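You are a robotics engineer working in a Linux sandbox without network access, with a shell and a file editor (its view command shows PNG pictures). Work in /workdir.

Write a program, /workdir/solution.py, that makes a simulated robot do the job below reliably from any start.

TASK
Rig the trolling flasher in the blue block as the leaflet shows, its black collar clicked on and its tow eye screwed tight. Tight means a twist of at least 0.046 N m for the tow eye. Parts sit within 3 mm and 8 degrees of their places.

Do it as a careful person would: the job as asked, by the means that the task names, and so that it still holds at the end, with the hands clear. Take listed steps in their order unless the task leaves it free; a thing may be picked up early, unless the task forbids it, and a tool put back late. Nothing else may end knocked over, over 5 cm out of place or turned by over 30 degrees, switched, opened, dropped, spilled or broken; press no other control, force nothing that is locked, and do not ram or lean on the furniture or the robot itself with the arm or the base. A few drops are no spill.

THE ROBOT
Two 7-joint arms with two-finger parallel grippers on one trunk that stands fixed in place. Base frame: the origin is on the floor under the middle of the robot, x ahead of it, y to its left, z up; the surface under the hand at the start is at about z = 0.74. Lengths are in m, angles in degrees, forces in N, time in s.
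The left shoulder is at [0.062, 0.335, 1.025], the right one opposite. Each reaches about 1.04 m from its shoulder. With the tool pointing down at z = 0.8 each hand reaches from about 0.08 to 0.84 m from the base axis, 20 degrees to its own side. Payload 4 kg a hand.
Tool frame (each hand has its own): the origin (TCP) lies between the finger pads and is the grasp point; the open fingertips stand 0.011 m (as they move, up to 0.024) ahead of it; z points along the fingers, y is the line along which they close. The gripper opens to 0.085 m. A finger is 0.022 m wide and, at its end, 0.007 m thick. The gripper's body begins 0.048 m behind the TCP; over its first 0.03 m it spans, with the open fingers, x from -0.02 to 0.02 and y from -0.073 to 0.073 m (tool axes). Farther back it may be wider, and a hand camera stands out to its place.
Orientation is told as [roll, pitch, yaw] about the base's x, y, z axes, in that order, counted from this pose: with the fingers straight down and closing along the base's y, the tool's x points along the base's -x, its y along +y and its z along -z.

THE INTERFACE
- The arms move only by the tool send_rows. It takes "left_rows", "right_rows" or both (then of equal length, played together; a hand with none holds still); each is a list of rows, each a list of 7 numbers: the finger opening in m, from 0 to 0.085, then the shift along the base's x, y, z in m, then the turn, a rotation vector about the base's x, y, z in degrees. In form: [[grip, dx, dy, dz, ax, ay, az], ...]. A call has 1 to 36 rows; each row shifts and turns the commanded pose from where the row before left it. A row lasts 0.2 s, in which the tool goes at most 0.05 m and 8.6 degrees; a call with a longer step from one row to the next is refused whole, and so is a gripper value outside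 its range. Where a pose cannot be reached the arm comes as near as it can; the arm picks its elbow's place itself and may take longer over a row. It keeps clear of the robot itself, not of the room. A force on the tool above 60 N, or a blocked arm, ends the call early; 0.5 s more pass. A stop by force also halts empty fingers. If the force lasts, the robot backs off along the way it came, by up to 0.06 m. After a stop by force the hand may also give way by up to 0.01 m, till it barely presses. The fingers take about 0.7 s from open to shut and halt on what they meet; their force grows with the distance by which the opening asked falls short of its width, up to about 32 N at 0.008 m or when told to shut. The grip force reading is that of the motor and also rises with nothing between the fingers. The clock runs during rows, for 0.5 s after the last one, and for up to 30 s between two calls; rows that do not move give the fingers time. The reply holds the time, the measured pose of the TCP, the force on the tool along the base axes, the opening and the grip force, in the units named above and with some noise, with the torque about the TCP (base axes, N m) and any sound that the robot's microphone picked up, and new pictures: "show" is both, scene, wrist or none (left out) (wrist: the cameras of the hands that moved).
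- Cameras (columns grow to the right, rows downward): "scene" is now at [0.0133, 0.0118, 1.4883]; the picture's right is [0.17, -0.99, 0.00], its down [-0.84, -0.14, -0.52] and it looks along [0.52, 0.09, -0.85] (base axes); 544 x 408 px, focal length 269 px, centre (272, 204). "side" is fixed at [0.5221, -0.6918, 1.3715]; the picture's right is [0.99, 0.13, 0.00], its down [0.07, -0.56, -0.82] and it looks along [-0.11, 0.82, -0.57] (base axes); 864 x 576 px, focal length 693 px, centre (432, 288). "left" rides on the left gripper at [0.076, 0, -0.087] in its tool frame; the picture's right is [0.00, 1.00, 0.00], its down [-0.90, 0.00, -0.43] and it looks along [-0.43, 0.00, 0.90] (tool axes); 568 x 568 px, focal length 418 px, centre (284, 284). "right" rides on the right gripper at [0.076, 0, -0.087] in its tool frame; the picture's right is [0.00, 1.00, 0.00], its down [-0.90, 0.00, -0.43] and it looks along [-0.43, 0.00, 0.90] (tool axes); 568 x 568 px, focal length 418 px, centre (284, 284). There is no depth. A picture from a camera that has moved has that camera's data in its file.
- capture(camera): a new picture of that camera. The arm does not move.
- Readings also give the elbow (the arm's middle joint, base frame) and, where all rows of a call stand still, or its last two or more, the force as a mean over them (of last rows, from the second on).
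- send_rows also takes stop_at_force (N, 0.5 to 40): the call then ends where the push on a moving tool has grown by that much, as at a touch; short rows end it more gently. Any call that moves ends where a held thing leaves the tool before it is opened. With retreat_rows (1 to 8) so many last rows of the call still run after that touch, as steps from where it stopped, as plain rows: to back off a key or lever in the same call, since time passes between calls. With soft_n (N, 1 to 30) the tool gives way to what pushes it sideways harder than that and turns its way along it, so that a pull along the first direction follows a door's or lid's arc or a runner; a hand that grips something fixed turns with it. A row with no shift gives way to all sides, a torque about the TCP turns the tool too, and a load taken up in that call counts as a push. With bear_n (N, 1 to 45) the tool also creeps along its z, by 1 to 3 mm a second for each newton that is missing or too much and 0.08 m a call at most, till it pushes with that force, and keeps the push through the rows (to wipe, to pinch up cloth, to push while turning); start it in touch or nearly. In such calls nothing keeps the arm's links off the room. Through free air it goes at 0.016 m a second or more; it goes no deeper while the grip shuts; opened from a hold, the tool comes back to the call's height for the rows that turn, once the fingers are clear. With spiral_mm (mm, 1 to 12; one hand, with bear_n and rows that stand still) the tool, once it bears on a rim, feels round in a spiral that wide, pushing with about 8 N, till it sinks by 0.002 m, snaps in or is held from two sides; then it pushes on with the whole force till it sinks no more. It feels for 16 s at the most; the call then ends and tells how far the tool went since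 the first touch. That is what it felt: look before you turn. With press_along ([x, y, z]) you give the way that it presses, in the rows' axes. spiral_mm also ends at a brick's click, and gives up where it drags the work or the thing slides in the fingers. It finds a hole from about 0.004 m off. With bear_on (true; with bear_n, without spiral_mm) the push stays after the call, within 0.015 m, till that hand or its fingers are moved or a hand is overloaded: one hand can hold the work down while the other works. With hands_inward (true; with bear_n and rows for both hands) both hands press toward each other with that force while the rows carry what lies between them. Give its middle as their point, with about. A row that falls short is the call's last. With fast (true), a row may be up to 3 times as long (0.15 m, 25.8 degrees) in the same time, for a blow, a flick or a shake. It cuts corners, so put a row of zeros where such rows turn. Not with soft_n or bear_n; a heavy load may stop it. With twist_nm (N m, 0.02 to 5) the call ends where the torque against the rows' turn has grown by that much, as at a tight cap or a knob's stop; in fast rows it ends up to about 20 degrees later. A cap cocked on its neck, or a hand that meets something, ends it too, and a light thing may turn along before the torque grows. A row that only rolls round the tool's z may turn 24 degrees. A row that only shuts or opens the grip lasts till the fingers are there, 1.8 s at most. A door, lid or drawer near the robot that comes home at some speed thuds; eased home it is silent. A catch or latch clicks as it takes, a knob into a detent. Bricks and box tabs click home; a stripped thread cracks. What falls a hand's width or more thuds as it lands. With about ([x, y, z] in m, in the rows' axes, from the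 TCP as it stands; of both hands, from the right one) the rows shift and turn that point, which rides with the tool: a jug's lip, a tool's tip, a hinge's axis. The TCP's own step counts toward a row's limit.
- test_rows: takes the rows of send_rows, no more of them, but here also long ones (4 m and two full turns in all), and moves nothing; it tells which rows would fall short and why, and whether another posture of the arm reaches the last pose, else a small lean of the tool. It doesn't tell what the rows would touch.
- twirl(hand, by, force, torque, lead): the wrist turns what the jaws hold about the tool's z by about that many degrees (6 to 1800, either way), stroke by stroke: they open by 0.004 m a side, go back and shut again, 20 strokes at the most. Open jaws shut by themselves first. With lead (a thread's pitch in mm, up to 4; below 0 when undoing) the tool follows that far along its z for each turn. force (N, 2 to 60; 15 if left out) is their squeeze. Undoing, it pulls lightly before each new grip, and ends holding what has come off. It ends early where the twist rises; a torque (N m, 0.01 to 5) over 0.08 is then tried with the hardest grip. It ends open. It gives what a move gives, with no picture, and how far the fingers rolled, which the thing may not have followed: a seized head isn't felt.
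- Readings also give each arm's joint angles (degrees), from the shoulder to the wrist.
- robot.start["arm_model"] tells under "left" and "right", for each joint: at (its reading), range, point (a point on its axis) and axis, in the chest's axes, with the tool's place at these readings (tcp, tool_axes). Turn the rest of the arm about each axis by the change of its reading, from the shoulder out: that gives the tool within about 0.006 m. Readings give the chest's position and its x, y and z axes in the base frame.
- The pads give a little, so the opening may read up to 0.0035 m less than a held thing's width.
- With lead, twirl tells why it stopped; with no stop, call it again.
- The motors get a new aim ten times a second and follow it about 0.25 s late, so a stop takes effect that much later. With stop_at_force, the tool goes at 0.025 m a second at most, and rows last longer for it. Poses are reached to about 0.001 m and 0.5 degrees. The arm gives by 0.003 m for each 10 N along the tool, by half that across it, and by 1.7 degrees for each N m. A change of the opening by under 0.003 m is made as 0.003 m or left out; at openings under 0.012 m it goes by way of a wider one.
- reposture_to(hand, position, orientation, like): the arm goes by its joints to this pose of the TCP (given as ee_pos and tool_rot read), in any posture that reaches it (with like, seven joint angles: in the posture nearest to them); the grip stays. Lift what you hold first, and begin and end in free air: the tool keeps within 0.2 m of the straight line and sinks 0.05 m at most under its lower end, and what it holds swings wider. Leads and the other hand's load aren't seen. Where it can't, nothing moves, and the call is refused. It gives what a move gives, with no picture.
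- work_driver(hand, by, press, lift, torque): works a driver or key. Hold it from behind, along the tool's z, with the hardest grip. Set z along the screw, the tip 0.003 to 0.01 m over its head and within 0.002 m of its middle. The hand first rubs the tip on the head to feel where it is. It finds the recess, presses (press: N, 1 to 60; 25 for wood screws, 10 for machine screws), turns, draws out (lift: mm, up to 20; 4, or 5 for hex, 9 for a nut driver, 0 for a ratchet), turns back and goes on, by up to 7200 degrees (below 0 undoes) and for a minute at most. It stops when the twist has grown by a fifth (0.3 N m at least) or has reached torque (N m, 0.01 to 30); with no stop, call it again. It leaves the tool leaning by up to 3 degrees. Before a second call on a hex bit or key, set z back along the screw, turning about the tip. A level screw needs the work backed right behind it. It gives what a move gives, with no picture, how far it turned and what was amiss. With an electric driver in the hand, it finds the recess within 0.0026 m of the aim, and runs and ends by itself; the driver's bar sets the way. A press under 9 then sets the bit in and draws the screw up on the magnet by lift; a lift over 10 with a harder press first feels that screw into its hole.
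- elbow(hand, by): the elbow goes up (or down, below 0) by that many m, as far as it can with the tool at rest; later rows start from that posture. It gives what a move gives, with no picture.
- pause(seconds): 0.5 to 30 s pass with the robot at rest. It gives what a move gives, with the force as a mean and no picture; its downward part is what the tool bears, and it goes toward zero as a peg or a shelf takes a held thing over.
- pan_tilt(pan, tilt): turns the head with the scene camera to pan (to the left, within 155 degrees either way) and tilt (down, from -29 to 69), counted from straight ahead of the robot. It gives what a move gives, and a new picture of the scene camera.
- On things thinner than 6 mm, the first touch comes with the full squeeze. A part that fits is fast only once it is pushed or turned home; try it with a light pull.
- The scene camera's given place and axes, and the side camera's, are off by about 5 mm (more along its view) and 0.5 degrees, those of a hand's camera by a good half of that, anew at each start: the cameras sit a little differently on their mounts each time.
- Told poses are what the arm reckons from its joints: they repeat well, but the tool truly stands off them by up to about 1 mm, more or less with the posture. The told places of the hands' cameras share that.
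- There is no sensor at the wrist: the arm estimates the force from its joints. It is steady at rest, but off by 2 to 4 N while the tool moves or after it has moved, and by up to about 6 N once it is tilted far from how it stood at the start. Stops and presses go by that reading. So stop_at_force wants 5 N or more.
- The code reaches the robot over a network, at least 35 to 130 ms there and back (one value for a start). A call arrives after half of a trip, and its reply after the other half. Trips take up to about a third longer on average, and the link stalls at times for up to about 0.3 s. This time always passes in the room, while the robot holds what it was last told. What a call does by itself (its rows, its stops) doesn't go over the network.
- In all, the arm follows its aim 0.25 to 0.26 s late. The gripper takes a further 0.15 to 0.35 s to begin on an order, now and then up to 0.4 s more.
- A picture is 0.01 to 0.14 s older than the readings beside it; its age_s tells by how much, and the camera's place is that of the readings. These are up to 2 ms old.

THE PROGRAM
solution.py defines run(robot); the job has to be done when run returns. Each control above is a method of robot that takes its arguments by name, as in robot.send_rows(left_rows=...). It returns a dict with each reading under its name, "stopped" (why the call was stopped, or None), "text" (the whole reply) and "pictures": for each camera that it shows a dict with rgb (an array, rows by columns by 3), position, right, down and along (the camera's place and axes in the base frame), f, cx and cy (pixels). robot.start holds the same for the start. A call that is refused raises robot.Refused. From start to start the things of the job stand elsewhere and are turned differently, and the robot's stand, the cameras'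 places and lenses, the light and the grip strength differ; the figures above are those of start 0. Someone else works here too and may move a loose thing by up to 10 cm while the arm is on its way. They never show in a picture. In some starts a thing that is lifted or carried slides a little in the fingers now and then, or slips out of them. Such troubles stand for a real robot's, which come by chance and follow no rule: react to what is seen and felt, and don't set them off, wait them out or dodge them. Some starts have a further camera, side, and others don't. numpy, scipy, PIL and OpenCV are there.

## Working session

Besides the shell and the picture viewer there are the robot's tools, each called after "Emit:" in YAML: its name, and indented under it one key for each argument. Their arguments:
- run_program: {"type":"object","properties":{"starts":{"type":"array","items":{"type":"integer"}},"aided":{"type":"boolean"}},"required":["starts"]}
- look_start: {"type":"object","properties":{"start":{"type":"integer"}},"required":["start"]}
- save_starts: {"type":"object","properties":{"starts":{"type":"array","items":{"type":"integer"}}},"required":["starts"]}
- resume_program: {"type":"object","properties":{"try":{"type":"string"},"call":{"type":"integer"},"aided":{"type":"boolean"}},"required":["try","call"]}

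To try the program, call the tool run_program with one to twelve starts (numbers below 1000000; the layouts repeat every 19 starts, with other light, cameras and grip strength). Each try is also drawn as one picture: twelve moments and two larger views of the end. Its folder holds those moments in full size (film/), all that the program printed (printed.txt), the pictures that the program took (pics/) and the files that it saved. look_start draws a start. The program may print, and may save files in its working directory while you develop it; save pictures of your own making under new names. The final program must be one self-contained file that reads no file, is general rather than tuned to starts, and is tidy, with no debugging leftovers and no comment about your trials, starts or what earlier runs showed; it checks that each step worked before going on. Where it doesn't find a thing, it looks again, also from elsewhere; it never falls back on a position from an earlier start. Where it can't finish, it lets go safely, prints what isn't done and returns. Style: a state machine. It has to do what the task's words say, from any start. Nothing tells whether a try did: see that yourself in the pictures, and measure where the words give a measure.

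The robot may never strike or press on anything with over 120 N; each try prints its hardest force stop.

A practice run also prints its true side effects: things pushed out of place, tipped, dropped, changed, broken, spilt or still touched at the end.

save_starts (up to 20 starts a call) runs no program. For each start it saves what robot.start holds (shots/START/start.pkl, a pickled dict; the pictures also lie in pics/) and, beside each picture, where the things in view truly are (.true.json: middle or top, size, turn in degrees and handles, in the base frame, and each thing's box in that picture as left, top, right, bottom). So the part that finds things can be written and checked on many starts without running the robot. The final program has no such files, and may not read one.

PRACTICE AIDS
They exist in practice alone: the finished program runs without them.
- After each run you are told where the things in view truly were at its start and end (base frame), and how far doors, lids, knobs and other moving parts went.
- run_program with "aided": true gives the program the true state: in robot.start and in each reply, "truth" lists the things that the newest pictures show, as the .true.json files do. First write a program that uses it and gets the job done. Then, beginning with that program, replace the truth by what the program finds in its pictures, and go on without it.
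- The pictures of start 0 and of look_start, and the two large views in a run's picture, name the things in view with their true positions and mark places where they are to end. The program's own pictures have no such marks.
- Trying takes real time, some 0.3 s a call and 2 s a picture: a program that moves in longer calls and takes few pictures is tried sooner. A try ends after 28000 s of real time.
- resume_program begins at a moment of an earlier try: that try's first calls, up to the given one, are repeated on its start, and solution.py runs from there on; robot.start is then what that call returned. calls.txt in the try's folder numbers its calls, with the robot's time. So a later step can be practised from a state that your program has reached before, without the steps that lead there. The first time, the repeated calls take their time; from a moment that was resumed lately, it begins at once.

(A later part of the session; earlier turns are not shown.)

View /tmp/m.png

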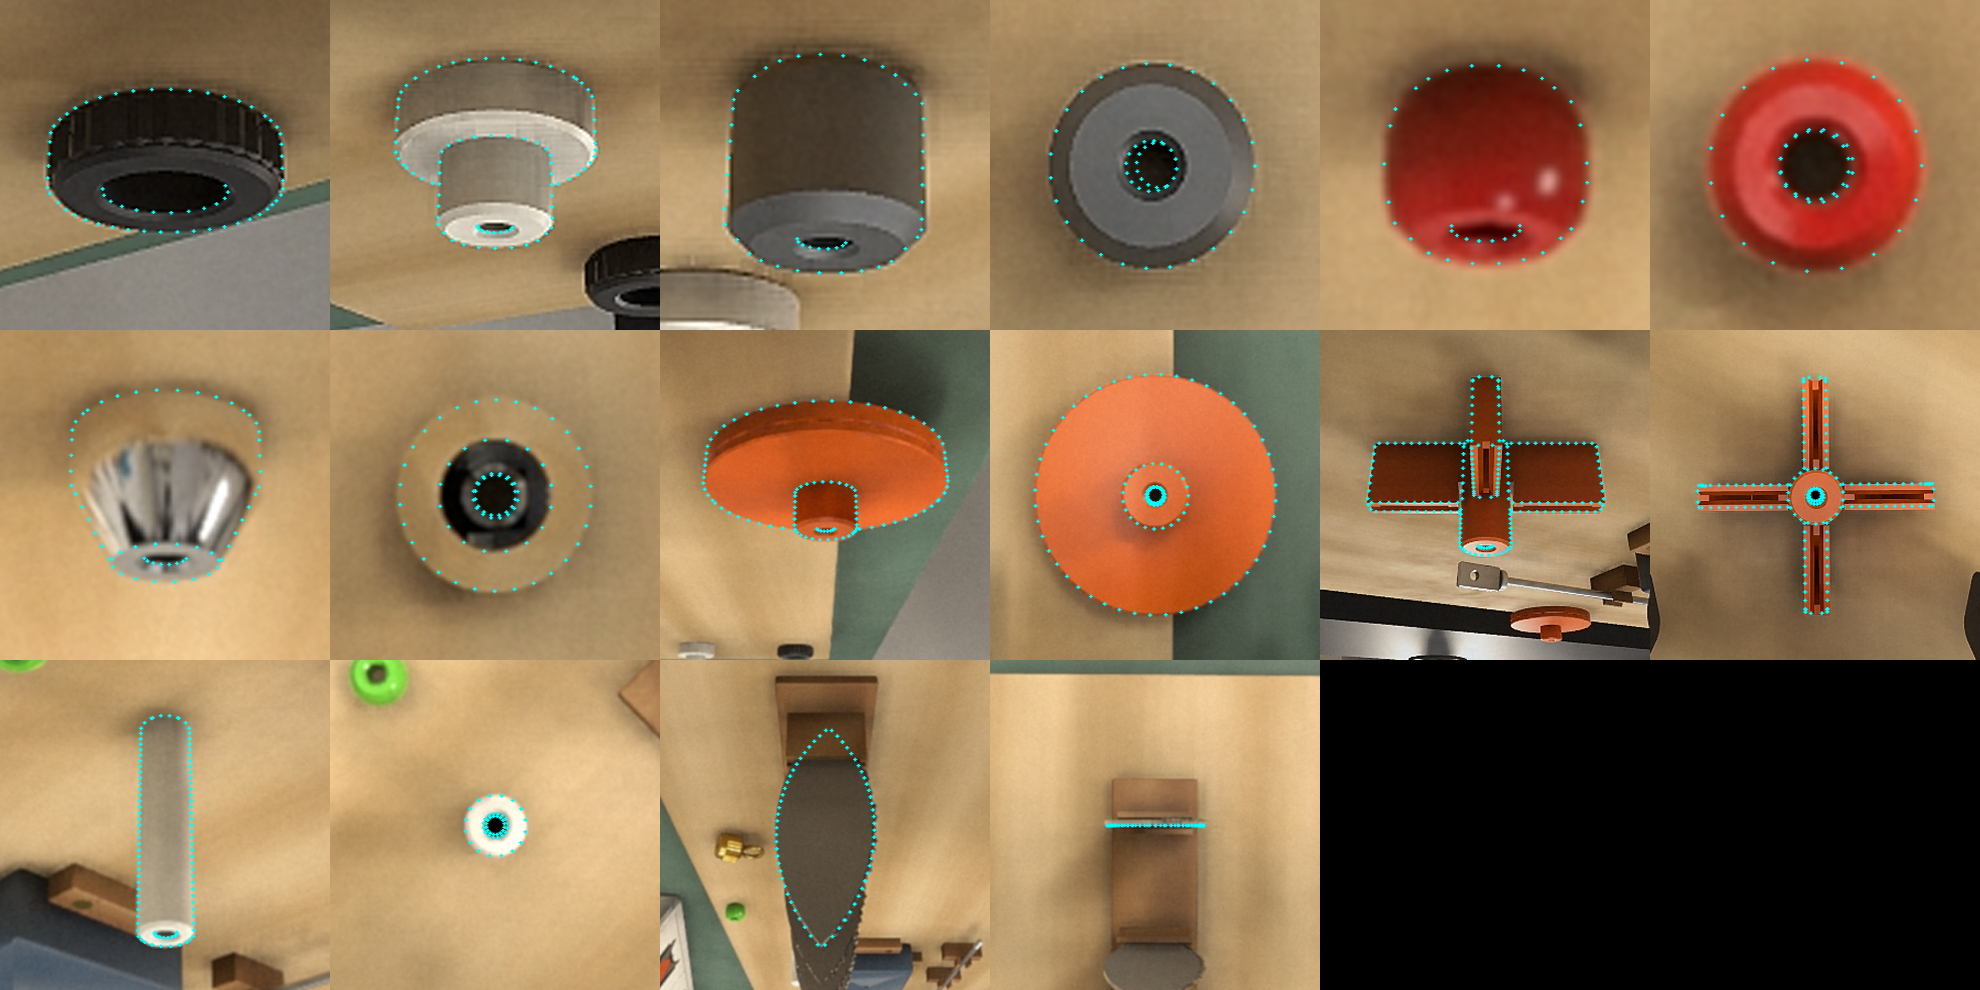

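```bash
cd /workdir && ls && wc -l src/*.py dev/*.py
```

```text
dev
pics
runs
shots
solution.py
src
start0
  114 src/a_geom.py
  253 src/b_arm.py
  264 src/c_shapes.py
   22 dev/dbg.py
   14 dev/e1.py
   22 dev/e2.py
   18 dev/e3.py
   29 dev/e4.py
   25 dev/e5.py
   28 dev/env.py
   33 dev/kin.py
   38 dev/lib0.py
   18 dev/mont.py
   15 dev/tri.py
   31 dev/v0.py
  924 total
```

```bash
cd /workdir && cat src/a_geom.py src/b_arm.py
```

```text
"""Rigs the trolling flasher in the blue block, in the order of its leaflet."""
import cv2
import numpy as np
from scipy.spatial.transform import Rotation

MM = 0.001
UP = np.array([0.0, 0.0, 1.0])
FINGERS_DOWN = np.diag([-1.0, 1.0, -1.0])
QUARTER = np.array([[0.0, 1.0], [-1.0, 0.0]])


class Trouble(Exception):
    """A step did not work out."""


# ---------------------------------------------------------------- geometry

def unit(v):
    v = np.asarray(v, float)
    return v / np.maximum(np.linalg.norm(v, axis=-1, keepdims=True), 1e-12)


def norm(v):
    return np.linalg.norm(v, axis=-1)


def turn(rotvec):
    """Rotation matrix of a rotation vector in radians."""
    x, y, z = rotvec
    angle = np.sqrt(x * x + y * y + z * z) + 1e-15
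    k = np.array([[0, -z, y], [z, 0, -x], [-y, x, 0]]) / angle
    return np.eye(3) + np.sin(angle) * k + (1 - np.cos(angle)) * k @ k


def rotvec(R):
    return Rotation.from_matrix(R).as_rotvec()


def spin(degrees):
    return turn(UP * np.radians(degrees))


def heading(degrees):
    return spin(degrees)[:, 0]


def azimuth(v):
    return np.degrees(np.arctan2(v[1], v[0]))


def wrap(degrees, period=360.0):
    return (degrees + period / 2) % period - period / 2


def lean(axis):
    """Angle between an axis and the vertical, in degrees."""
    return np.degrees(np.arccos(np.clip(axis[2], -1, 1)))


def swing(a, b):
    """Shortest rotation that takes direction a to direction b."""
    a, b = unit(a), unit(b)
    normal = np.cross(a, b)
    if norm(normal) < 1e-9:
        normal = np.cross(a, [0.6, 0.8, 0.0] if abs(a[2]) > 0.5 else UP) * 1e-9
    return turn(unit(normal) * np.arctan2(norm(normal), a @ b))


def hand(az, tilt):
    """Tool axes with the camera side toward az; tilt swings the fingers that way, camera on top."""
    return spin(az) @ turn([0, -np.radians(tilt), 0]) @ np.diag([1.0, -1.0, -1.0])


def hand_angles(R):
    az = azimuth(R[:, 1]) + 90
    return wrap(az), np.degrees(np.arctan2(R[:, 2] @ heading(az), -R[2, 2]))


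def at_height(p, z):
    return np.array([p[0], p[1], z])


class Pose:
    """Place and axes of a frame."""

    def __init__(self, p=(0, 0, 0), R=None):
        self.p = np.array(p, float)
        self.R = np.eye(3) if R is None else np.array(R, float)

    def __call__(self, points):
        return np.asarray(points) @ self.R.T + self.p

    def __matmul__(self, other):
        return Pose(self(other.p), self.R @ other.R)

    def local(self, points):
        return (np.asarray(points) - self.p) @ self.R

    def inverse(self):
        return Pose(-self.p @ self.R, self.R.T)

    def shifted(self, by):
        return Pose(self.p + by, self.R)

    def nudged(self, x):
        return Pose(self.p + x[:3], turn(x[3:]) @ self.R)

    @property
    def axis(self):
        return self.R[:, 2]

    @property
    def yaw(self):
        return azimuth(self.R[:, 0])


# ---------------------------------------------------------------- pictures

def sample(img, uv):
    shape = uv.shape[:-1]
    flat = uv.reshape(shape[0], -1, 2).astype(np.float32)
    got = cv2.remap(img, flat[..., 0], flat[..., 1], cv2.INTER_LINEAR, borderMode=cv2.BORDER_REPLICATE)
    return got.reshape(*shape, -1)


def segment(a, b, count):
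    """Points along a straight edge, and its direction at each."""
    a, b = np.array(a, float), np.array(b, float)
    return a + (np.arange(count)[:, None] + 0.5) / count * (b - a), np.tile(unit(b - a), (count, 1))


def stack(pieces):
    return tuple(np.concatenate(column) for column in zip(*pieces))


def refine(residuals, x, sigma, rounds=2, prior=None):
    """Gauss-Newton steps on residuals(x), with a prior of spread sigma."""
    x, sigma = np.array(x, float), np.asarray(sigma, float)
    prior = np.zeros(len(x)) if prior is None else prior
    for _ in range(rounds):
        r = residuals(x)
        J = np.array([(residuals(x + step) - r) * 100 for step in np.diag(sigma) / 100]).T
        x -= sigma * np.linalg.solve(J.T @ J + np.eye(len(x)), J.T @ r + (x - prior) / sigma)
    return x


class View:
    """A picture with the pose of its camera (axes: right, down, along)."""

    def __init__(self, picture, camera, tool=None, opening=0.085):
        self.rgb = np.asarray(picture["rgb"])[..., :3]
        self.camera, self.tool, self.opening = camera, tool, opening
        self.f = picture["f"]
        self.centre = np.array([picture["cx"], picture["cy"]]) - 0.5
        self.size = np.array(self.rgb.shape[1::-1])
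        self.img = cv2.GaussianBlur((self.rgb.astype(np.float32) / 255) ** 0.6, (0, 0), 0.7)
        self.covered = finger_mask(self) if tool else np.zeros(self.rgb.shape[:2], np.uint8)

    def project(self, points):
        q = self.camera.local(points)
        return q[..., :2] / np.maximum(q[..., 2:], 1e-3) * self.f + self.centre

    def contains(self, uv, margin=3):
        return np.all((uv >= margin) & (uv < self.size - margin), axis=-1)

    def rays(self, uv):
        xy = (np.asarray(uv, float) - self.centre) / self.f
        return np.concatenate([xy, np.ones_like(xy[..., :1])], -1) @ self.camera.R.T

    def hit(self, uv, z):
        """Where pixels lie in the level plane at height z."""
        d = self.rays(uv)
        return self.camera.p + d * (z - self.camera.p[2]) / d[..., 2:]

    def outline(self, points, tangents):
        """Pixels of edge points, and the edges' normals there."""
        uv = self.project(points)
        return uv, unit(self.project(points + 1e-4 * tangents) - uv) @ QUARTER

    def contrast(self, uv, normals, reach, sign=None):
        """Edge strength along the normals, in steps of half a pixel."""
        steps = np.arange(-reach - 1, reach + 1.01, 0.5)
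        line = uv[:, None] + steps[None, :, None] * normals[:, None]
        side = 1.5 * (normals @ QUARTER)[:, None]
        profile = (sample(self.img, line - side) + sample(self.img, line) + sample(self.img, line + side)) / 3
        slope = profile[:, 2:] - profile[:, :-2]
        strength = norm(slope)
        if sign is not None:
            signed = np.maximum(0, slope.sum(2) * sign[:, None] / np.sqrt(3))
            strength = np.where(sign[:, None] == 0, strength, signed)
        return steps[1:-1], strength

    def nearest_edges(self, uv, normals, reach, sign=None):
        """Offset and strength of the best edge near each pixel."""
        steps, g = self.contrast(uv, normals, reach, sign)
        peak = (g[:, 1:-1] >= g[:, :-2]) & (g[:, 1:-1] > g[:, 2:])
        merit = peak * np.sqrt(g[:, 1:-1]) * np.exp(-0.5 * (steps[1:-1] / reach) ** 2)
        k, i = merit.argmax(1) + 1, np.arange(len(uv))
        a, b, c = g[i, k - 1], g[i, k], g[i, k + 1]
        offset = steps[k] + 0.5 * np.clip(0.5 * (a - c) / np.minimum(a - 2 * b + c, -1e-6), -0.5, 0.5)
        return offset, b * (merit.max(1) > 0)


# ---------------------------------------------------------------- the hand

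CAMERA_MOUNT = Pose([0.0762, 0, -0.0867], np.array([[0, 1, 0], [-0.9023, 0, -0.4311], [-0.4311, 0, 0.9023]]).T)
PAD_HALF, PAD_LENGTH, OPEN = 11 * MM, 37.5 * MM, 0.085


def fingertip(opening):
    """How far the fingertips stand ahead of the TCP."""
    return np.sqrt(57.15 ** 2 - (opening / MM / 2 - 5.3) ** 2) * MM - 32.9 * MM


def pad_edges():
    """Edges of the open pads in the tool frame, with the way to their brighter side."""
    face, tip = 42.6, 10.4
    lines = [((11, face + 1.35, -25), (11, face + 1.35, 5), 14, (0, 1, 0)),
             ((11, face + 6.45, -25), (11, face + 6.45, -8), 8, (0, -1, 0)),
             ((11, face + 2, -27.1), (11, face + 5.5, -27.1), 6, (0, 0, 1)),
             ((-11, face, -25), (-11, face, 5), 14, (0, -1, 0)),
             ((-6, face, tip), (5, face, tip), 8, (0, -1, 0)),
             ((10, face + 1.5, 8.1), (10, face + 5, 8.1), 5, (0, 0, 0))]
    pieces = []
    for mirror in ([1, 1, 1], [1, -1, 1]):
        for a, b, count, bright in lines:
            points, tangents = segment(a, b, count)
            pieces.append((points * mirror * MM, tangents * mirror, np.tile(bright, (count, 1)) * mirror))
    return stack(pieces)


def find_mount(picture):
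    """The camera's pose on the hand, from where it sees the open pads; and the share of edges that fit."""
    points, tangents, bright = pad_edges()
    sigma = np.repeat([2.5 * MM, 0.004], 3)
    view = View(picture, CAMERA_MOUNT)

    def pixels(x):
        view.camera = CAMERA_MOUNT.nudged(x)
        return view.project(points)

    target, normals = view.outline(points, tangents)
    sign = np.sign(np.round(((view.project(points + 1e-4 * bright) - target) * normals).sum(1), 6))
    gray = cv2.GaussianBlur(view.img.mean(2), (0, 0), 1.5)
    slope = np.dstack([cv2.Sobel(gray, -1, 1, 0), cv2.Sobel(gray, -1, 0, 1)]) / 8
    shifts = np.mgrid[-42:43:1.5, -42:43:1.5].reshape(2, -1).T
    for side in np.split(np.arange(len(points)), 2):
        g = (sample(slope, target[side, None] + shifts) * normals[side, None]).sum(2) * sign[side, None]
        target[side] += shifts[np.clip(g, -0.02, 0.02).mean(0).argmax()]
    x = refine(lambda x: (pixels(x) - target).ravel() / 10, np.zeros(6), sigma)
    for reach in (6, 4, 3, 2, 2):
        uv = pixels(x)
        offset, strength = view.nearest_edges(uv, normals, reach, sign)
        target = uv + normals * offset[:, None]
        for _ in range(3):
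            miss = ((pixels(x) - target) * normals).sum(1)
            weight = np.clip(strength / 0.02, 0, 1) / np.sqrt(1 + (4 * miss / reach) ** 2) / 0.4
            x = refine(lambda x: ((pixels(x) - target) * normals).sum(1) * weight, x, sigma, 1)
    return CAMERA_MOUNT.nudged(x), np.mean((abs(miss) < 0.7) & (strength > 0.01))


class Chain:
    """Kinematics of one arm, to tell in advance what it can reach."""

    REST = np.array([0.0, 35, 0, 100, 0, 30, 0])

    def __init__(self, start, name):
        model = start["arm_model"][name]
        chest = Pose(start["chest position"], np.array(start["chest axes"]).T)
        self.zero, self.limits = np.array(model["at"]), np.array(model["range"])
        self.points, self.axes = chest(model["point"]), unit(np.array(model["axis"]) @ chest.R.T)
        self.tool = chest @ Pose(model["tcp"], Rotation.from_matrix(np.array(model["tool_axes"]).T).as_matrix())
        self.shoulder = self.points[1]

    def forward(self, q):
        R, t = np.eye(3), np.zeros(3)
        points, axes = np.zeros((7, 3)), np.zeros((7, 3))
        for i, angle in enumerate(np.radians(q - self.zero)):
            points[i], axes[i] = R @ self.points[i] + t, R @ self.axes[i]
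            R = R @ turn(self.axes[i] * angle)
            t = points[i] - R @ self.points[i]
        return Pose(t, R) @ self.tool, points, axes

    def solve(self, pose):
        """Joint angles with the elbow up for a tool pose, or None."""
        wrist = pose.p - 0.31 * pose.axis - self.shoulder
        if not 0.275 < norm(wrist) < 0.722:
            return None
        q = self.REST.copy()
        q[0] = azimuth(wrist) * self.axes[0, 2]
        for step in range(50):
            tool, points, axes = self.forward(q)
            error = np.r_[pose.p - tool.p, 0.3 * rotvec(pose.R @ tool.R.T)]
            if step > 20 and norm(error) < 5e-4:
                return q
            J = np.vstack([np.cross(axes, tool.p - points).T, 0.3 * axes.T])
            inverse = J.T @ np.linalg.inv(J @ J.T + 1e-4 * np.eye(6))
            dq = np.degrees(inverse @ error)
            if step < 20:
                dq -= (np.eye(7) - inverse @ J) @ (q * [0, 0, 0.4, 0, 0.08, 0, 0.05])
            q = np.clip(q + dq * min(1, 25 / (abs(dq).max() + 1e-9)), self.limits[:, 0] + 4, self.limits[:, 1] - 4)
        return None


class Arm:
    """One arm with its gripper and camera. Rows are steps of the commanded pose, which is kept as aim."""

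    def __init__(self, robot, name):
        self.robot, self.name = robot, name
        self.chain = Chain(robot.start, name)
        self.mount = CAMERA_MOUNT
        self.read(robot.start)
        self.aim, self.grip = self.pose, min(OPEN, self.opening)
        self.heard = ""

    def read(self, reply):
        self.reply = reply
        angles = Rotation.from_euler("xyz", reply[self.name + "_tool_rot"], degrees=True)
        self.pose = Pose(reply[self.name + "_ee_pos"], angles.as_matrix() @ FINGERS_DOWN)
        self.opening = reply[self.name + "_opening"]
        self.force = np.array(reply[self.name + "_force"])
        self.joints = np.array(reply[self.name + "_joint angles"])

    def rows(self, poses, step=0.045, turn_step=8.0):
        rows, last = [], self.aim
        for pose in poses:
            change = np.r_[pose.p - last.p, np.degrees(rotvec(pose.R @ last.R.T))]
            count = int(np.ceil(max(norm(change[:3]) / step, norm(change[3:]) / turn_step, 1e-9)))
            rows += [[self.grip, *map(float, change / count)]] * count
            last = pose
        return rows

    def move(self, *poses, step=0.045, turn_step=8.0, rest=0, show=None, **options):
        """Moves through poses and tells whether it got to the last."""
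        rows = self.rows(poses, step, turn_step) + [[self.grip, 0, 0, 0, 0, 0, 0]] * rest
        for first in range(0, len(rows), 36):
            batch = rows[first:first + 36]
            if show and first + 36 >= len(rows):
                options["show"] = show
            self.read(self.robot.send_rows(**{self.name + "_rows": batch}, **options))
            self.heard += self.reply["text"]
            for row in batch:
                self.aim = self.aim.nudged(np.r_[row[1:4], np.radians(row[4:])])
            astray = norm(self.pose.p - self.aim.p) > 6 * MM or norm(rotvec(self.pose.R @ self.aim.R.T)) > 0.04
            if self.reply["stopped"] or astray:
                self.aim = self.pose
                return False
        return True

    def set_grip(self, opening, rest=2):
        self.grip = float(np.clip(opening, 0, OPEN))
        self.move(rest=rest)

    def reposture(self, pose, joints):
        angles = Rotation.from_matrix(pose.R @ FINGERS_DOWN).as_euler("xyz", degrees=True)
        self.read(self.robot.reposture_to(hand=self.name, position=pose.p.tolist(), orientation=angles.tolist(),
                                          like=joints.tolist()))
        self.aim = pose if norm(pose.p - self.pose.p) < 4 * MM else self.pose

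    def look(self, *poses, **options):
        """A picture of the hand's camera, taken at rest after the given move."""
        self.move(*poses, rest=2, show="wrist", **options)
        pictures = self.reply["pictures"]
        picture = pictures.get(self.name) or self.robot.capture(camera=self.name)["pictures"][self.name]
        view = View(picture, self.pose @ self.mount, self.pose, self.opening)
        view.arm = self
        return view
```

```bash
cd /workdir && cat src/c_shapes.py dev/dbg.py dev/env.py dev/mont.py
```

```text
# ---------------------------------------------------------------- shapes (sizes in mm)

def circle(count):
    angles = (np.arange(count) + 0.5) * 2 * np.pi / count
    return np.c_[np.cos(angles), np.sin(angles), np.zeros(count)]


def ring_edge(radius, z):
    out = circle(int(np.clip(radius / MM * 3, 16, 48)))
    return out * radius + UP * z, np.cross(UP, out), out


class Round:
    """A turned, convex piece: (radius, height) from its foot up, round a bore with chamfered mouths."""

    def __init__(self, outline, bore=0.0, mouths=(0.7, 0.7), place=None):
        self.r, self.z = np.array(outline, float).T * MM
        self.bore, self.mouths, self.place = bore * MM, np.array(mouths) * MM, place or Pose()
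        r, z = np.r_[0, self.r, 0], np.r_[self.z[0], self.z, self.z[-1]]
        self.normals = unit(np.c_[np.diff(z), -np.diff(r)])
        self.anchors = np.c_[r[:-1], z[:-1]]
        self.corners = np.concatenate([circle(20) * r + UP * z for r, z in zip(self.r, self.z)])

    def edges(self, eye):
        pieces = []
        for k, (r, z) in enumerate(zip(self.r, self.z)):
            points, tangents, out = ring_edge(r, z)
            below, above = (n[0] * (out @ eye - r) + n[1] * (eye[2] - z) > 0 for n in self.normals[k:k + 2])
            keep = below | above if self.normals[k] @ self.normals[k + 1] < 0.5 else below != above
            pieces.append((points[keep], tangents[keep]))
        for k, (nr, nz) in enumerate(self.normals[1:-1]):
            cosine = (self.r[k] - nz * (eye[2] - self.z[k]) / max(nr, 1e-6)) / max(np.hypot(*eye[:2]), 1e-6)
            for angle in np.arctan2(eye[1], eye[0]) + np.array([1, -1]) * np.arccos(cosine) if abs(cosine) < 1 else ():
                out = np.array([np.cos(angle), np.sin(angle), 0])
                a, b = (out * self.r[j] + UP * self.z[j] for j in (k, k + 1))
                pieces.append(segment(a, b, int(np.clip(norm(b - a) / (1.5 * MM), 1, 40))))
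        if self.bore:
            pieces += [ring_edge(self.bore, z)[:2] for z in (self.z[0] + self.mouths[0], self.z[-1] - self.mouths[1])]
        return stack(pieces)

    def holds(self, points):
        r, z = np.hypot(points[..., 0], points[..., 1]), points[..., 2]
        mouth = np.maximum(0, np.maximum(self.z[0] + self.mouths[0] - z, z - self.z[-1] + self.mouths[1]))
        inner = self.bore + mouth + 0.1 * MM if self.bore else -1
        return (z > self.z[0]) & (z < self.z[-1]) & (r > inner) & (r < np.interp(z, self.z, self.r) - 0.15 * MM)

    def draw(self, mask, pixels):
        patch = fill(np.zeros_like(mask), cv2.convexHull(pixels(self.corners)))
        if self.bore > 3 * MM:
            ends = [fill(np.zeros_like(mask), pixels(circle(20) * self.bore + UP * z)) for z in self.z[[0, -1]]]
            patch &= ~(ends[0] & ends[1])
        mask |= patch

    def cloud(self):
        points = []
        for z in np.linspace(self.z[0], self.z[-1], int((self.z[-1] - self.z[0]) / (5 * MM)) + 2):
            outer = np.interp(z, self.z, self.r)
            for r in np.arange(outer, 0, -8 * MM):
                points.append(circle(int(r / MM * 1.3) + 3) * r + UP * z)
        return np.concatenate(points)


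class Box:
    def __init__(self, low, high, place=None):
        self.low, self.high, self.place = np.array(low) * MM, np.array(high) * MM, place or Pose()
        self.corners = np.array([np.where([i & 1, i & 2, i & 4], self.high, self.low) for i in range(8)])

    def edges(self, eye):
        pairs = [(self.corners[i], self.corners[i | bit]) for bit in (1, 2, 4) for i in range(8) if not i & bit]
        return stack([segment(a, b, int(np.clip(norm(b - a) / (2.5 * MM), 2, 16))) for a, b in pairs])

    def holds(self, points):
        return np.all((points > self.low + 0.1 * MM) & (points < self.high - 0.1 * MM), axis=-1)

    def draw(self, mask, pixels):
        fill(mask, cv2.convexHull(pixels(self.corners)))

    def cloud(self):
        axes = [np.linspace(a, b, int((b - a) / (6 * MM)) + 2) for a, b in zip(self.low, self.high)]
        grid = np.stack(np.meshgrid(*axes), -1).reshape(-1, 3)
        return grid[~self.holds(grid)]


class Sheet:
    """A thin flat piece, given by its rim."""

    def __init__(self, rim, place=None):
        self.corners, self.place = np.c_[rim, np.zeros(len(rim))] * MM, place or Pose()

    def edges(self, eye):
        pairs = zip(self.corners, np.roll(self.corners, -1, 0))
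        return stack([segment(a, b, max(1, round(norm(b - a) / (3 * MM)))) for a, b in pairs])

    def holds(self, points):
        return np.zeros(points.shape[:-1], bool)

    def draw(self, mask, pixels):
        fill(mask, pixels(self.corners))

    def cloud(self):
        rim = self.edges(None)[0][::2]
        return np.concatenate([rim, (rim + rim.mean(0)) / 2])


def fill(mask, polygon):
    return cv2.fillPoly(mask, [np.round(np.reshape(polygon, (-1, 2)) * 16).astype(np.int32)], 1, shift=4)


class Shape:
    """A thing made of pieces; its z is its axis, counted from its foot."""

    SIGHT_STEPS = np.array([0.5, 1, 1.7, 2.6, 3.8, 5.5, 8, 11, 15, 19, 24, 30, 38, 48]) * MM

    def __init__(self, *pieces):
        self.pieces = pieces
        self.corners = np.concatenate([piece.place(piece.corners) for piece in pieces])
        self.cloud = np.concatenate([piece.place(piece.cloud()) for piece in pieces])
        self.height = self.corners[:, 2].max()
        self.middle = UP * self.height / 2
        self.radius = norm(self.corners - self.middle).max()

    def edges(self, eye):
        """Edge points that can be seen from eye, and their directions."""
        found = []
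        for piece in self.pieces:
            points, tangents = piece.edges(piece.place.local(eye))
            found.append((piece.place(points), tangents @ piece.place.R.T))
        points, tangents = stack(found)
        sight = unit(eye - points)
        line = points[:, None] + self.SIGHT_STEPS[:, None] * sight[:, None]
        hidden = np.any([piece.holds(piece.place.local(line)).any(1) for piece in self.pieces], axis=0)
        keep = ~hidden & (abs((sight * tangents).sum(1)) < 0.995)
        return points[keep], tangents[keep]

    def draw(self, view, pose, mask=None, corner=(0, 0)):
        mask = np.zeros(view.size[::-1], np.uint8) if mask is None else mask
        for piece in self.pieces:
            frame = pose @ piece.place
            piece.draw(mask, lambda points: (view.project(frame(points)) - corner).astype(np.float32))
        return mask

    def resting(self, R, xy, floor):
        """The pose with these axes whose middle is over xy and that touches the floor."""
        return Pose(at_height(xy - R @ self.middle, floor - (self.corners @ R[2]).min()), R)


def star_rim():
    arc = np.radians(np.linspace(-40.9, 40.9, 15))
    side = np.c_[91.3 - 61 * np.cos(arc), 61 * np.sin(arc)]
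    return np.concatenate([side @ spin(angle)[:2, :2].T for angle in (0, 90, 180, 270)])


def leaf_rim():
    z = np.linspace(0, 80, 17)
    half = np.sqrt(59.4 ** 2 - (z - 40) ** 2) - 43.9
    return np.r_[np.c_[half, z], np.c_[-half, z][-2:0:-1]]


ON_EDGE = turn([np.pi / 2, 0, 0])
BORE = 2.2
BEAD = Shape(Round([(4.4, 0), (5.9, 1.5), (6.5, 3.8), (6.5, 6.2), (5.9, 8.5), (4.4, 10)], BORE))
KEEL = Shape(Round([(7, 0), (9, 2.2), (9, 13.8), (7, 16)], BORE))
BUSH = Shape(Round([(12.5, 0), (13, 0.5), (13, 7.2), (12.2, 8)], BORE, (0.7, 0)),
             Round([(7.2, 8), (7.2, 17), (6.3, 18)], BORE, (0, 0.7)))
COLLAR = Shape(Round([(12.7, 0), (13.7, 1), (13.7, 7), (12.7, 8)], 7.3))
CARRIER = Shape(Round([(7.5, 0), (7.5, 33.3), (6.8, 34)], BORE),
                *[Box((7, -3.35, 0), (35.5, 3.35, 21), Pose(R=spin(angle))) for angle in (0, 90, 180, 270)])
TUBE = Shape(Round([(5, 0), (5.5, 0.5), (5.5, 50.3), (5, 50.8)], BORE))
HOOD = Shape(Round([(31, 0), (31, 8.3), (30.3, 9)], BORE, (0.7, 0)), Round([(7.8, 9), (7.8, 18.3), (7.1, 19)], BORE, (0, 0.7)))
CONE = Shape(Round([(9.5, 0), (10, 0.5), (10, 6), (5.5, 15)], BORE))
EYE = Shape(Round([(6, 0), (6.4, 2.5), (6.4, 9.5), (3.5, 11.8)]),
            Round([(5.7, -1), (6.4, -0.4), (6.4, 0.4), (5.7, 1)], 4.4, (0, 0), Pose([0, 0, 17 * MM], ON_EDGE)))
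STAR = Shape(Sheet(star_rim(), Pose(UP * 0.6 * MM)), Sheet(circle(32)[:, :2] * 22.3, Pose(UP * 1.2 * MM)))
LEAF = Shape(Sheet(leaf_rim(), Pose(R=ON_EDGE)))
ROD = Round([(1.65, 25), (1.65, 221.7), (1.2, 222.6), (0.4, 223)])
SHAFT = Shape(Box((-6, -2, 0), (6, 2, 22)), Round([(5, 22), (5, 25)]), ROD)
BLOCK = Shape(Box((-35, -50, 0), (35, 50, 22)))


def hand_boxes(opening):
    """The hand as boxes in the tool frame: pads, fingers, links, body, camera and wrist."""
    face, tip = opening / 2 / MM, fingertip(opening) / MM
    sided = [((-11, face, tip - 37.5), (11, face + 6.5, tip)),
             ((-8, face + 6, tip - 22), (8, face + 13, tip - 2)),
             ((-14, face + 1, tip - 50), (14, face + 20, tip - 22)),
             ((-20, min(face, 8), -62), (20, face / 2 + 46, tip - 47))]
    boxes = sided + [((a[0], -b[1], a[2]), (b[0], -a[1], b[2])) for a, b in sided]
    boxes += [((-20, -73, -105), (20, 73, -52)), ((-38, -42, -150), (38, 42, -100)), ((-56, -20, -123), (-34, 20, -84)),
              ((60, -18, -118), (99, 18, -83)), ((30, -48, -172), (84, 48, -135)), ((-46, -46, -350), (46, 46, -150))]
    return np.array(boxes) * MM


def finger_mask(view):
    """The pixels of a hand's picture that its own fingers cover."""
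    mask = np.zeros(view.size[::-1], np.uint8)
    for low, high in hand_boxes(view.opening)[:9]:
        fill(mask, cv2.convexHull(view.project(view.tool(Box(low / MM, high / MM).corners)).astype(np.float32)))
    return cv2.dilate(mask, np.ones((5, 5), np.uint8))


# ---------------------------------------------------------------- fitting shapes to pictures

def seen_edges(shape, pose, view):
    points, tangents = shape.edges(pose.local(view.camera.p))
    uv, normals = view.outline(pose(points), tangents @ pose.R.T)
    keep = view.contains(uv, 6)
    pixel = np.round(uv[keep]).astype(int)
    keep[keep] = view.covered[pixel[:, 1], pixel[:, 0]] == 0
    return points[keep], uv[keep], normals[keep]


def fit(shape, pose, views, shift, tilt, reaches=(6, 4, 3, 2, 2), prior=None, pivot=None):
    """Fits a shape's edges to pictures; shift (m) and tilt (degrees) say how far it may be off the prior.

    Gives the pose and the share of its edges that were found.
    """
    prior = prior or pose
    pivot = shape.middle if pivot is None else pivot
    sigma = np.r_[np.broadcast_to(shift, 3), np.radians(np.broadcast_to(tilt, 3))]
    base = Pose(prior(pivot), prior.R)
    x = np.r_[pose(pivot) - base.p, rotvec(pose.R @ prior.R.T)]
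    share = 0.0

    def placed(x):
        return base.nudged(x) @ Pose(-pivot)

    for reach in reaches:
        marks = []
        for view in views:
            points, uv, normals = seen_edges(shape, placed(x), view)
            if len(points) > 3:
                offset, strength = view.nearest_edges(uv, normals, reach)
                marks.append((view, points, uv + normals * offset[:, None], normals, strength))
        if not marks:
            return pose, 0.0

        def misses(x):
            now = placed(x)
            return np.concatenate([((view.project(now(points)) - target) * normals).sum(1)
                                   for view, points, target, normals, _ in marks])

        strength = np.concatenate([mark[4] for mark in marks])
        for _ in range(2):
            weight = np.clip(strength / 0.04, 0, 1) / np.sqrt(1 + (3 * misses(x) / reach) ** 2) / 1.2
            x = refine(lambda x: misses(x) * weight, x, sigma, 1)
        share = np.mean(np.clip(strength / 0.025, 0, 1) * np.exp(-0.5 * (misses(x) / 0.9) ** 2))
    return placed(x), share


def best_shift(shape, pose, view, reach):
    """The pose, moved across the view to where its edges meet the most contrast (reach in m)."""
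    points, uv, normals = seen_edges(shape, pose, view)
    if len(points) < 8:
        return pose
    depth = view.camera.local(pose(points))[:, 2].mean()
    span = reach * view.f / depth
    shifts = np.mgrid[-span:span + 0.01:1.0, -span:span + 0.01:1.0].reshape(2, -1).T
    shifts = shifts[norm(shifts) <= span]
    spots = uv[:, None] + shifts
    g = norm(sample(view.img, spots + normals[:, None]) - sample(view.img, spots - normals[:, None]))
    merit = np.sqrt(np.minimum(g, 0.15)).mean(0) * (1 - 0.1 * (norm(shifts) / span) ** 2)
    return pose.shifted(view.camera.R[:, :2] @ shifts[merit.argmax()] * depth / view.f)


# ---- development helpers
import pickle, os
def keep(view,name):
    cv2.imwrite(name+'.png',view.rgb[...,::-1])
    pickle.dump(dict(f=view.f,cx=view.centre[0]+.5,cy=view.centre[1]+.5,cam=(view.camera.p,view.camera.R),tool=None if view.tool is None else (view.tool.p,view.tool.R),opening=view.opening),open(name+'.pkl','wb'))
def loadv(name):
    name=name[:-4] if name[-4:] in('.png','.pkl') else name
    d=pickle.load(open(name+'.pkl','rb'));d['rgb']=cv2.imread(name+'.png')[...,::-1].copy()
    return View(d,Pose(*d['cam']),d['tool'] and Pose(*d['tool']),d['opening'])
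def log(a,tag='',tgt=None):
    r=a.reply;n=a.name
    print(tag,n[0],'t',r['t'],r[n+'_ee_pos'],np.round(hand_angles(a.pose.R),1),'F',r[n+'_force'],'o',r[n+'_opening'],r[n+'_finger_force'],'q',np.round(a.joints).astype(int).tolist(),'' if tgt is None else np.round((a.pose.p-tgt.p)*1000,2),r['stopped'] or '',extra(r))
def extra(r):
    return ' | '.join(l for l in r['text'].splitlines() if not l.startswith(('t:','left_','right_','chest','head pan')))
def truth(robot,cams=('side','scene')):
    T={}
    for c in cams[:1]:
        for t in robot.capture(camera=c).get('truth',[]): T.setdefault(t['name'],[]).append((t['centre'],t['yaw'],t['tilt']))
    return T
np.set_printoptions(precision=4,suppress=True,linewidth=160)
import sys,glob
sys.path.insert(0,'/workdir/dev')
for _f in sorted(glob.glob('/workdir/src/*.py')): exec(compile(open(_f).read(),_f,'exec'))
exec(open('/workdir/dev/dbg.py').read())
from mont import mont
def section(v,c,half=22,z0=-3,z1=25,s=14,normal=None):
    """picture on the upright plane through c that faces the camera; c=(x,y,zbase)"""
    c=np.array(c,float);d=unit((c-v.camera.p)*[1,1,0]) if normal is None else normal;e=np.cross(d,UP)
    X,Z=np.meshgrid(np.arange(-half*s,half*s+1)/s,np.arange(z1*s,z0*s-1,-1)/s)
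    im=cv2.remap(v.rgb,*v.project(c+X[...,None]*MM*e+Z[...,None]*MM*UP).astype(np.float32).transpose(2,0,1),cv2.INTER_CUBIC)
    im=(255*(im/255.)**0.75).astype(np.uint8).copy()
    for x in range(-half//5*5+5,half+1,5):
        for z in range(0,z1+1,5): cv2.circle(im,(int((x+half)*s),int((z1-z)*s)),1,(0,255,255) if x and z else (255,0,255),-1)
    return im
def plan_view(v,c,half=22,s=10):
    c=np.array(c,float);X,Y=np.meshgrid(np.arange(-half*s,half*s+1)/s,np.arange(half*s,-half*s-1,-1)/s)
    im=cv2.remap(v.rgb,*v.project(c+np.dstack([X,Y,0*X])*MM).astype(np.float32).transpose(2,0,1),cv2.INTER_CUBIC)
    im=(255*(im/255.)**0.75).astype(np.uint8).copy()
    for x in range(-half//5*5+5,half+1,5):
        for z in range(-half//5*5+5,half+1,5): cv2.circle(im,(int((x+half)*s),int((half-z)*s)),1,(0,255,255) if x and z else (255,0,255),-1)
    return im
def overlay(v,shape,pose,half=None,s=3,more=()):
    c=v.project(pose(shape.middle));half=half or int(shape.radius*v.f/v.camera.local(pose(shape.middle))[2]*1.25)+6
    s=s if s>20 else s*2*half;k=s/(2*half)
    M=np.array([[k,0,(half-c[0])*k],[0,k,(half-c[1])*k]]);im=cv2.warpAffine(v.rgb,M,(int(s),int(s)),flags=cv2.INTER_CUBIC)
    for sh,po in ((shape,pose),*more):
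        for u in seen_edges(sh,po,v)[1]: cv2.circle(im,tuple(np.round((M@np.r_[u,1])*16).astype(int)),20,(0,255,255),-1,cv2.LINE_AA,4)
    return im
import sys
from PIL import Image, ImageDraw
def mont(files,out,cols=4,crop=None,scale=1.0,label=True):
    ims=[]
    for f in files:
        im=Image.open(f).convert('RGB') if isinstance(f,str) else (Image.fromarray(f) if not isinstance(f,Image.Image) else f)
        if crop: im=im.crop(crop)
        if scale!=1: im=im.resize((int(im.width*scale),int(im.height*scale)),Image.LANCZOS)
        if label and isinstance(f,str): ImageDraw.Draw(im).text((3,3),f.split('/')[-1][:-4],fill=(255,255,0))
        ims.append(im)
    w=max(i.width for i in ims);h=max(i.height for i in ims);cols=min(cols,len(ims))
    W=Image.new('RGB',(w*cols,h*((len(ims)+cols-1)//cols)))
    for i,im in enumerate(ims): W.paste(im,((i%cols)*w,(i//cols)*h))
    W.save(out)
if __name__=='__main__':
    import argparse
    a=argparse.ArgumentParser();a.add_argument('files',nargs='+');a.add_argument('-o',default='/tmp/m.png');a.add_argument('-c',type=int,default=4);a.add_argument('--crop');a.add_argument('-s',type=float,default=1)
    a=a.parse_args();mont(a.files,a.o,a.c,tuple(map(int,a.crop.split(','))) if a.crop else None,a.s)
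```

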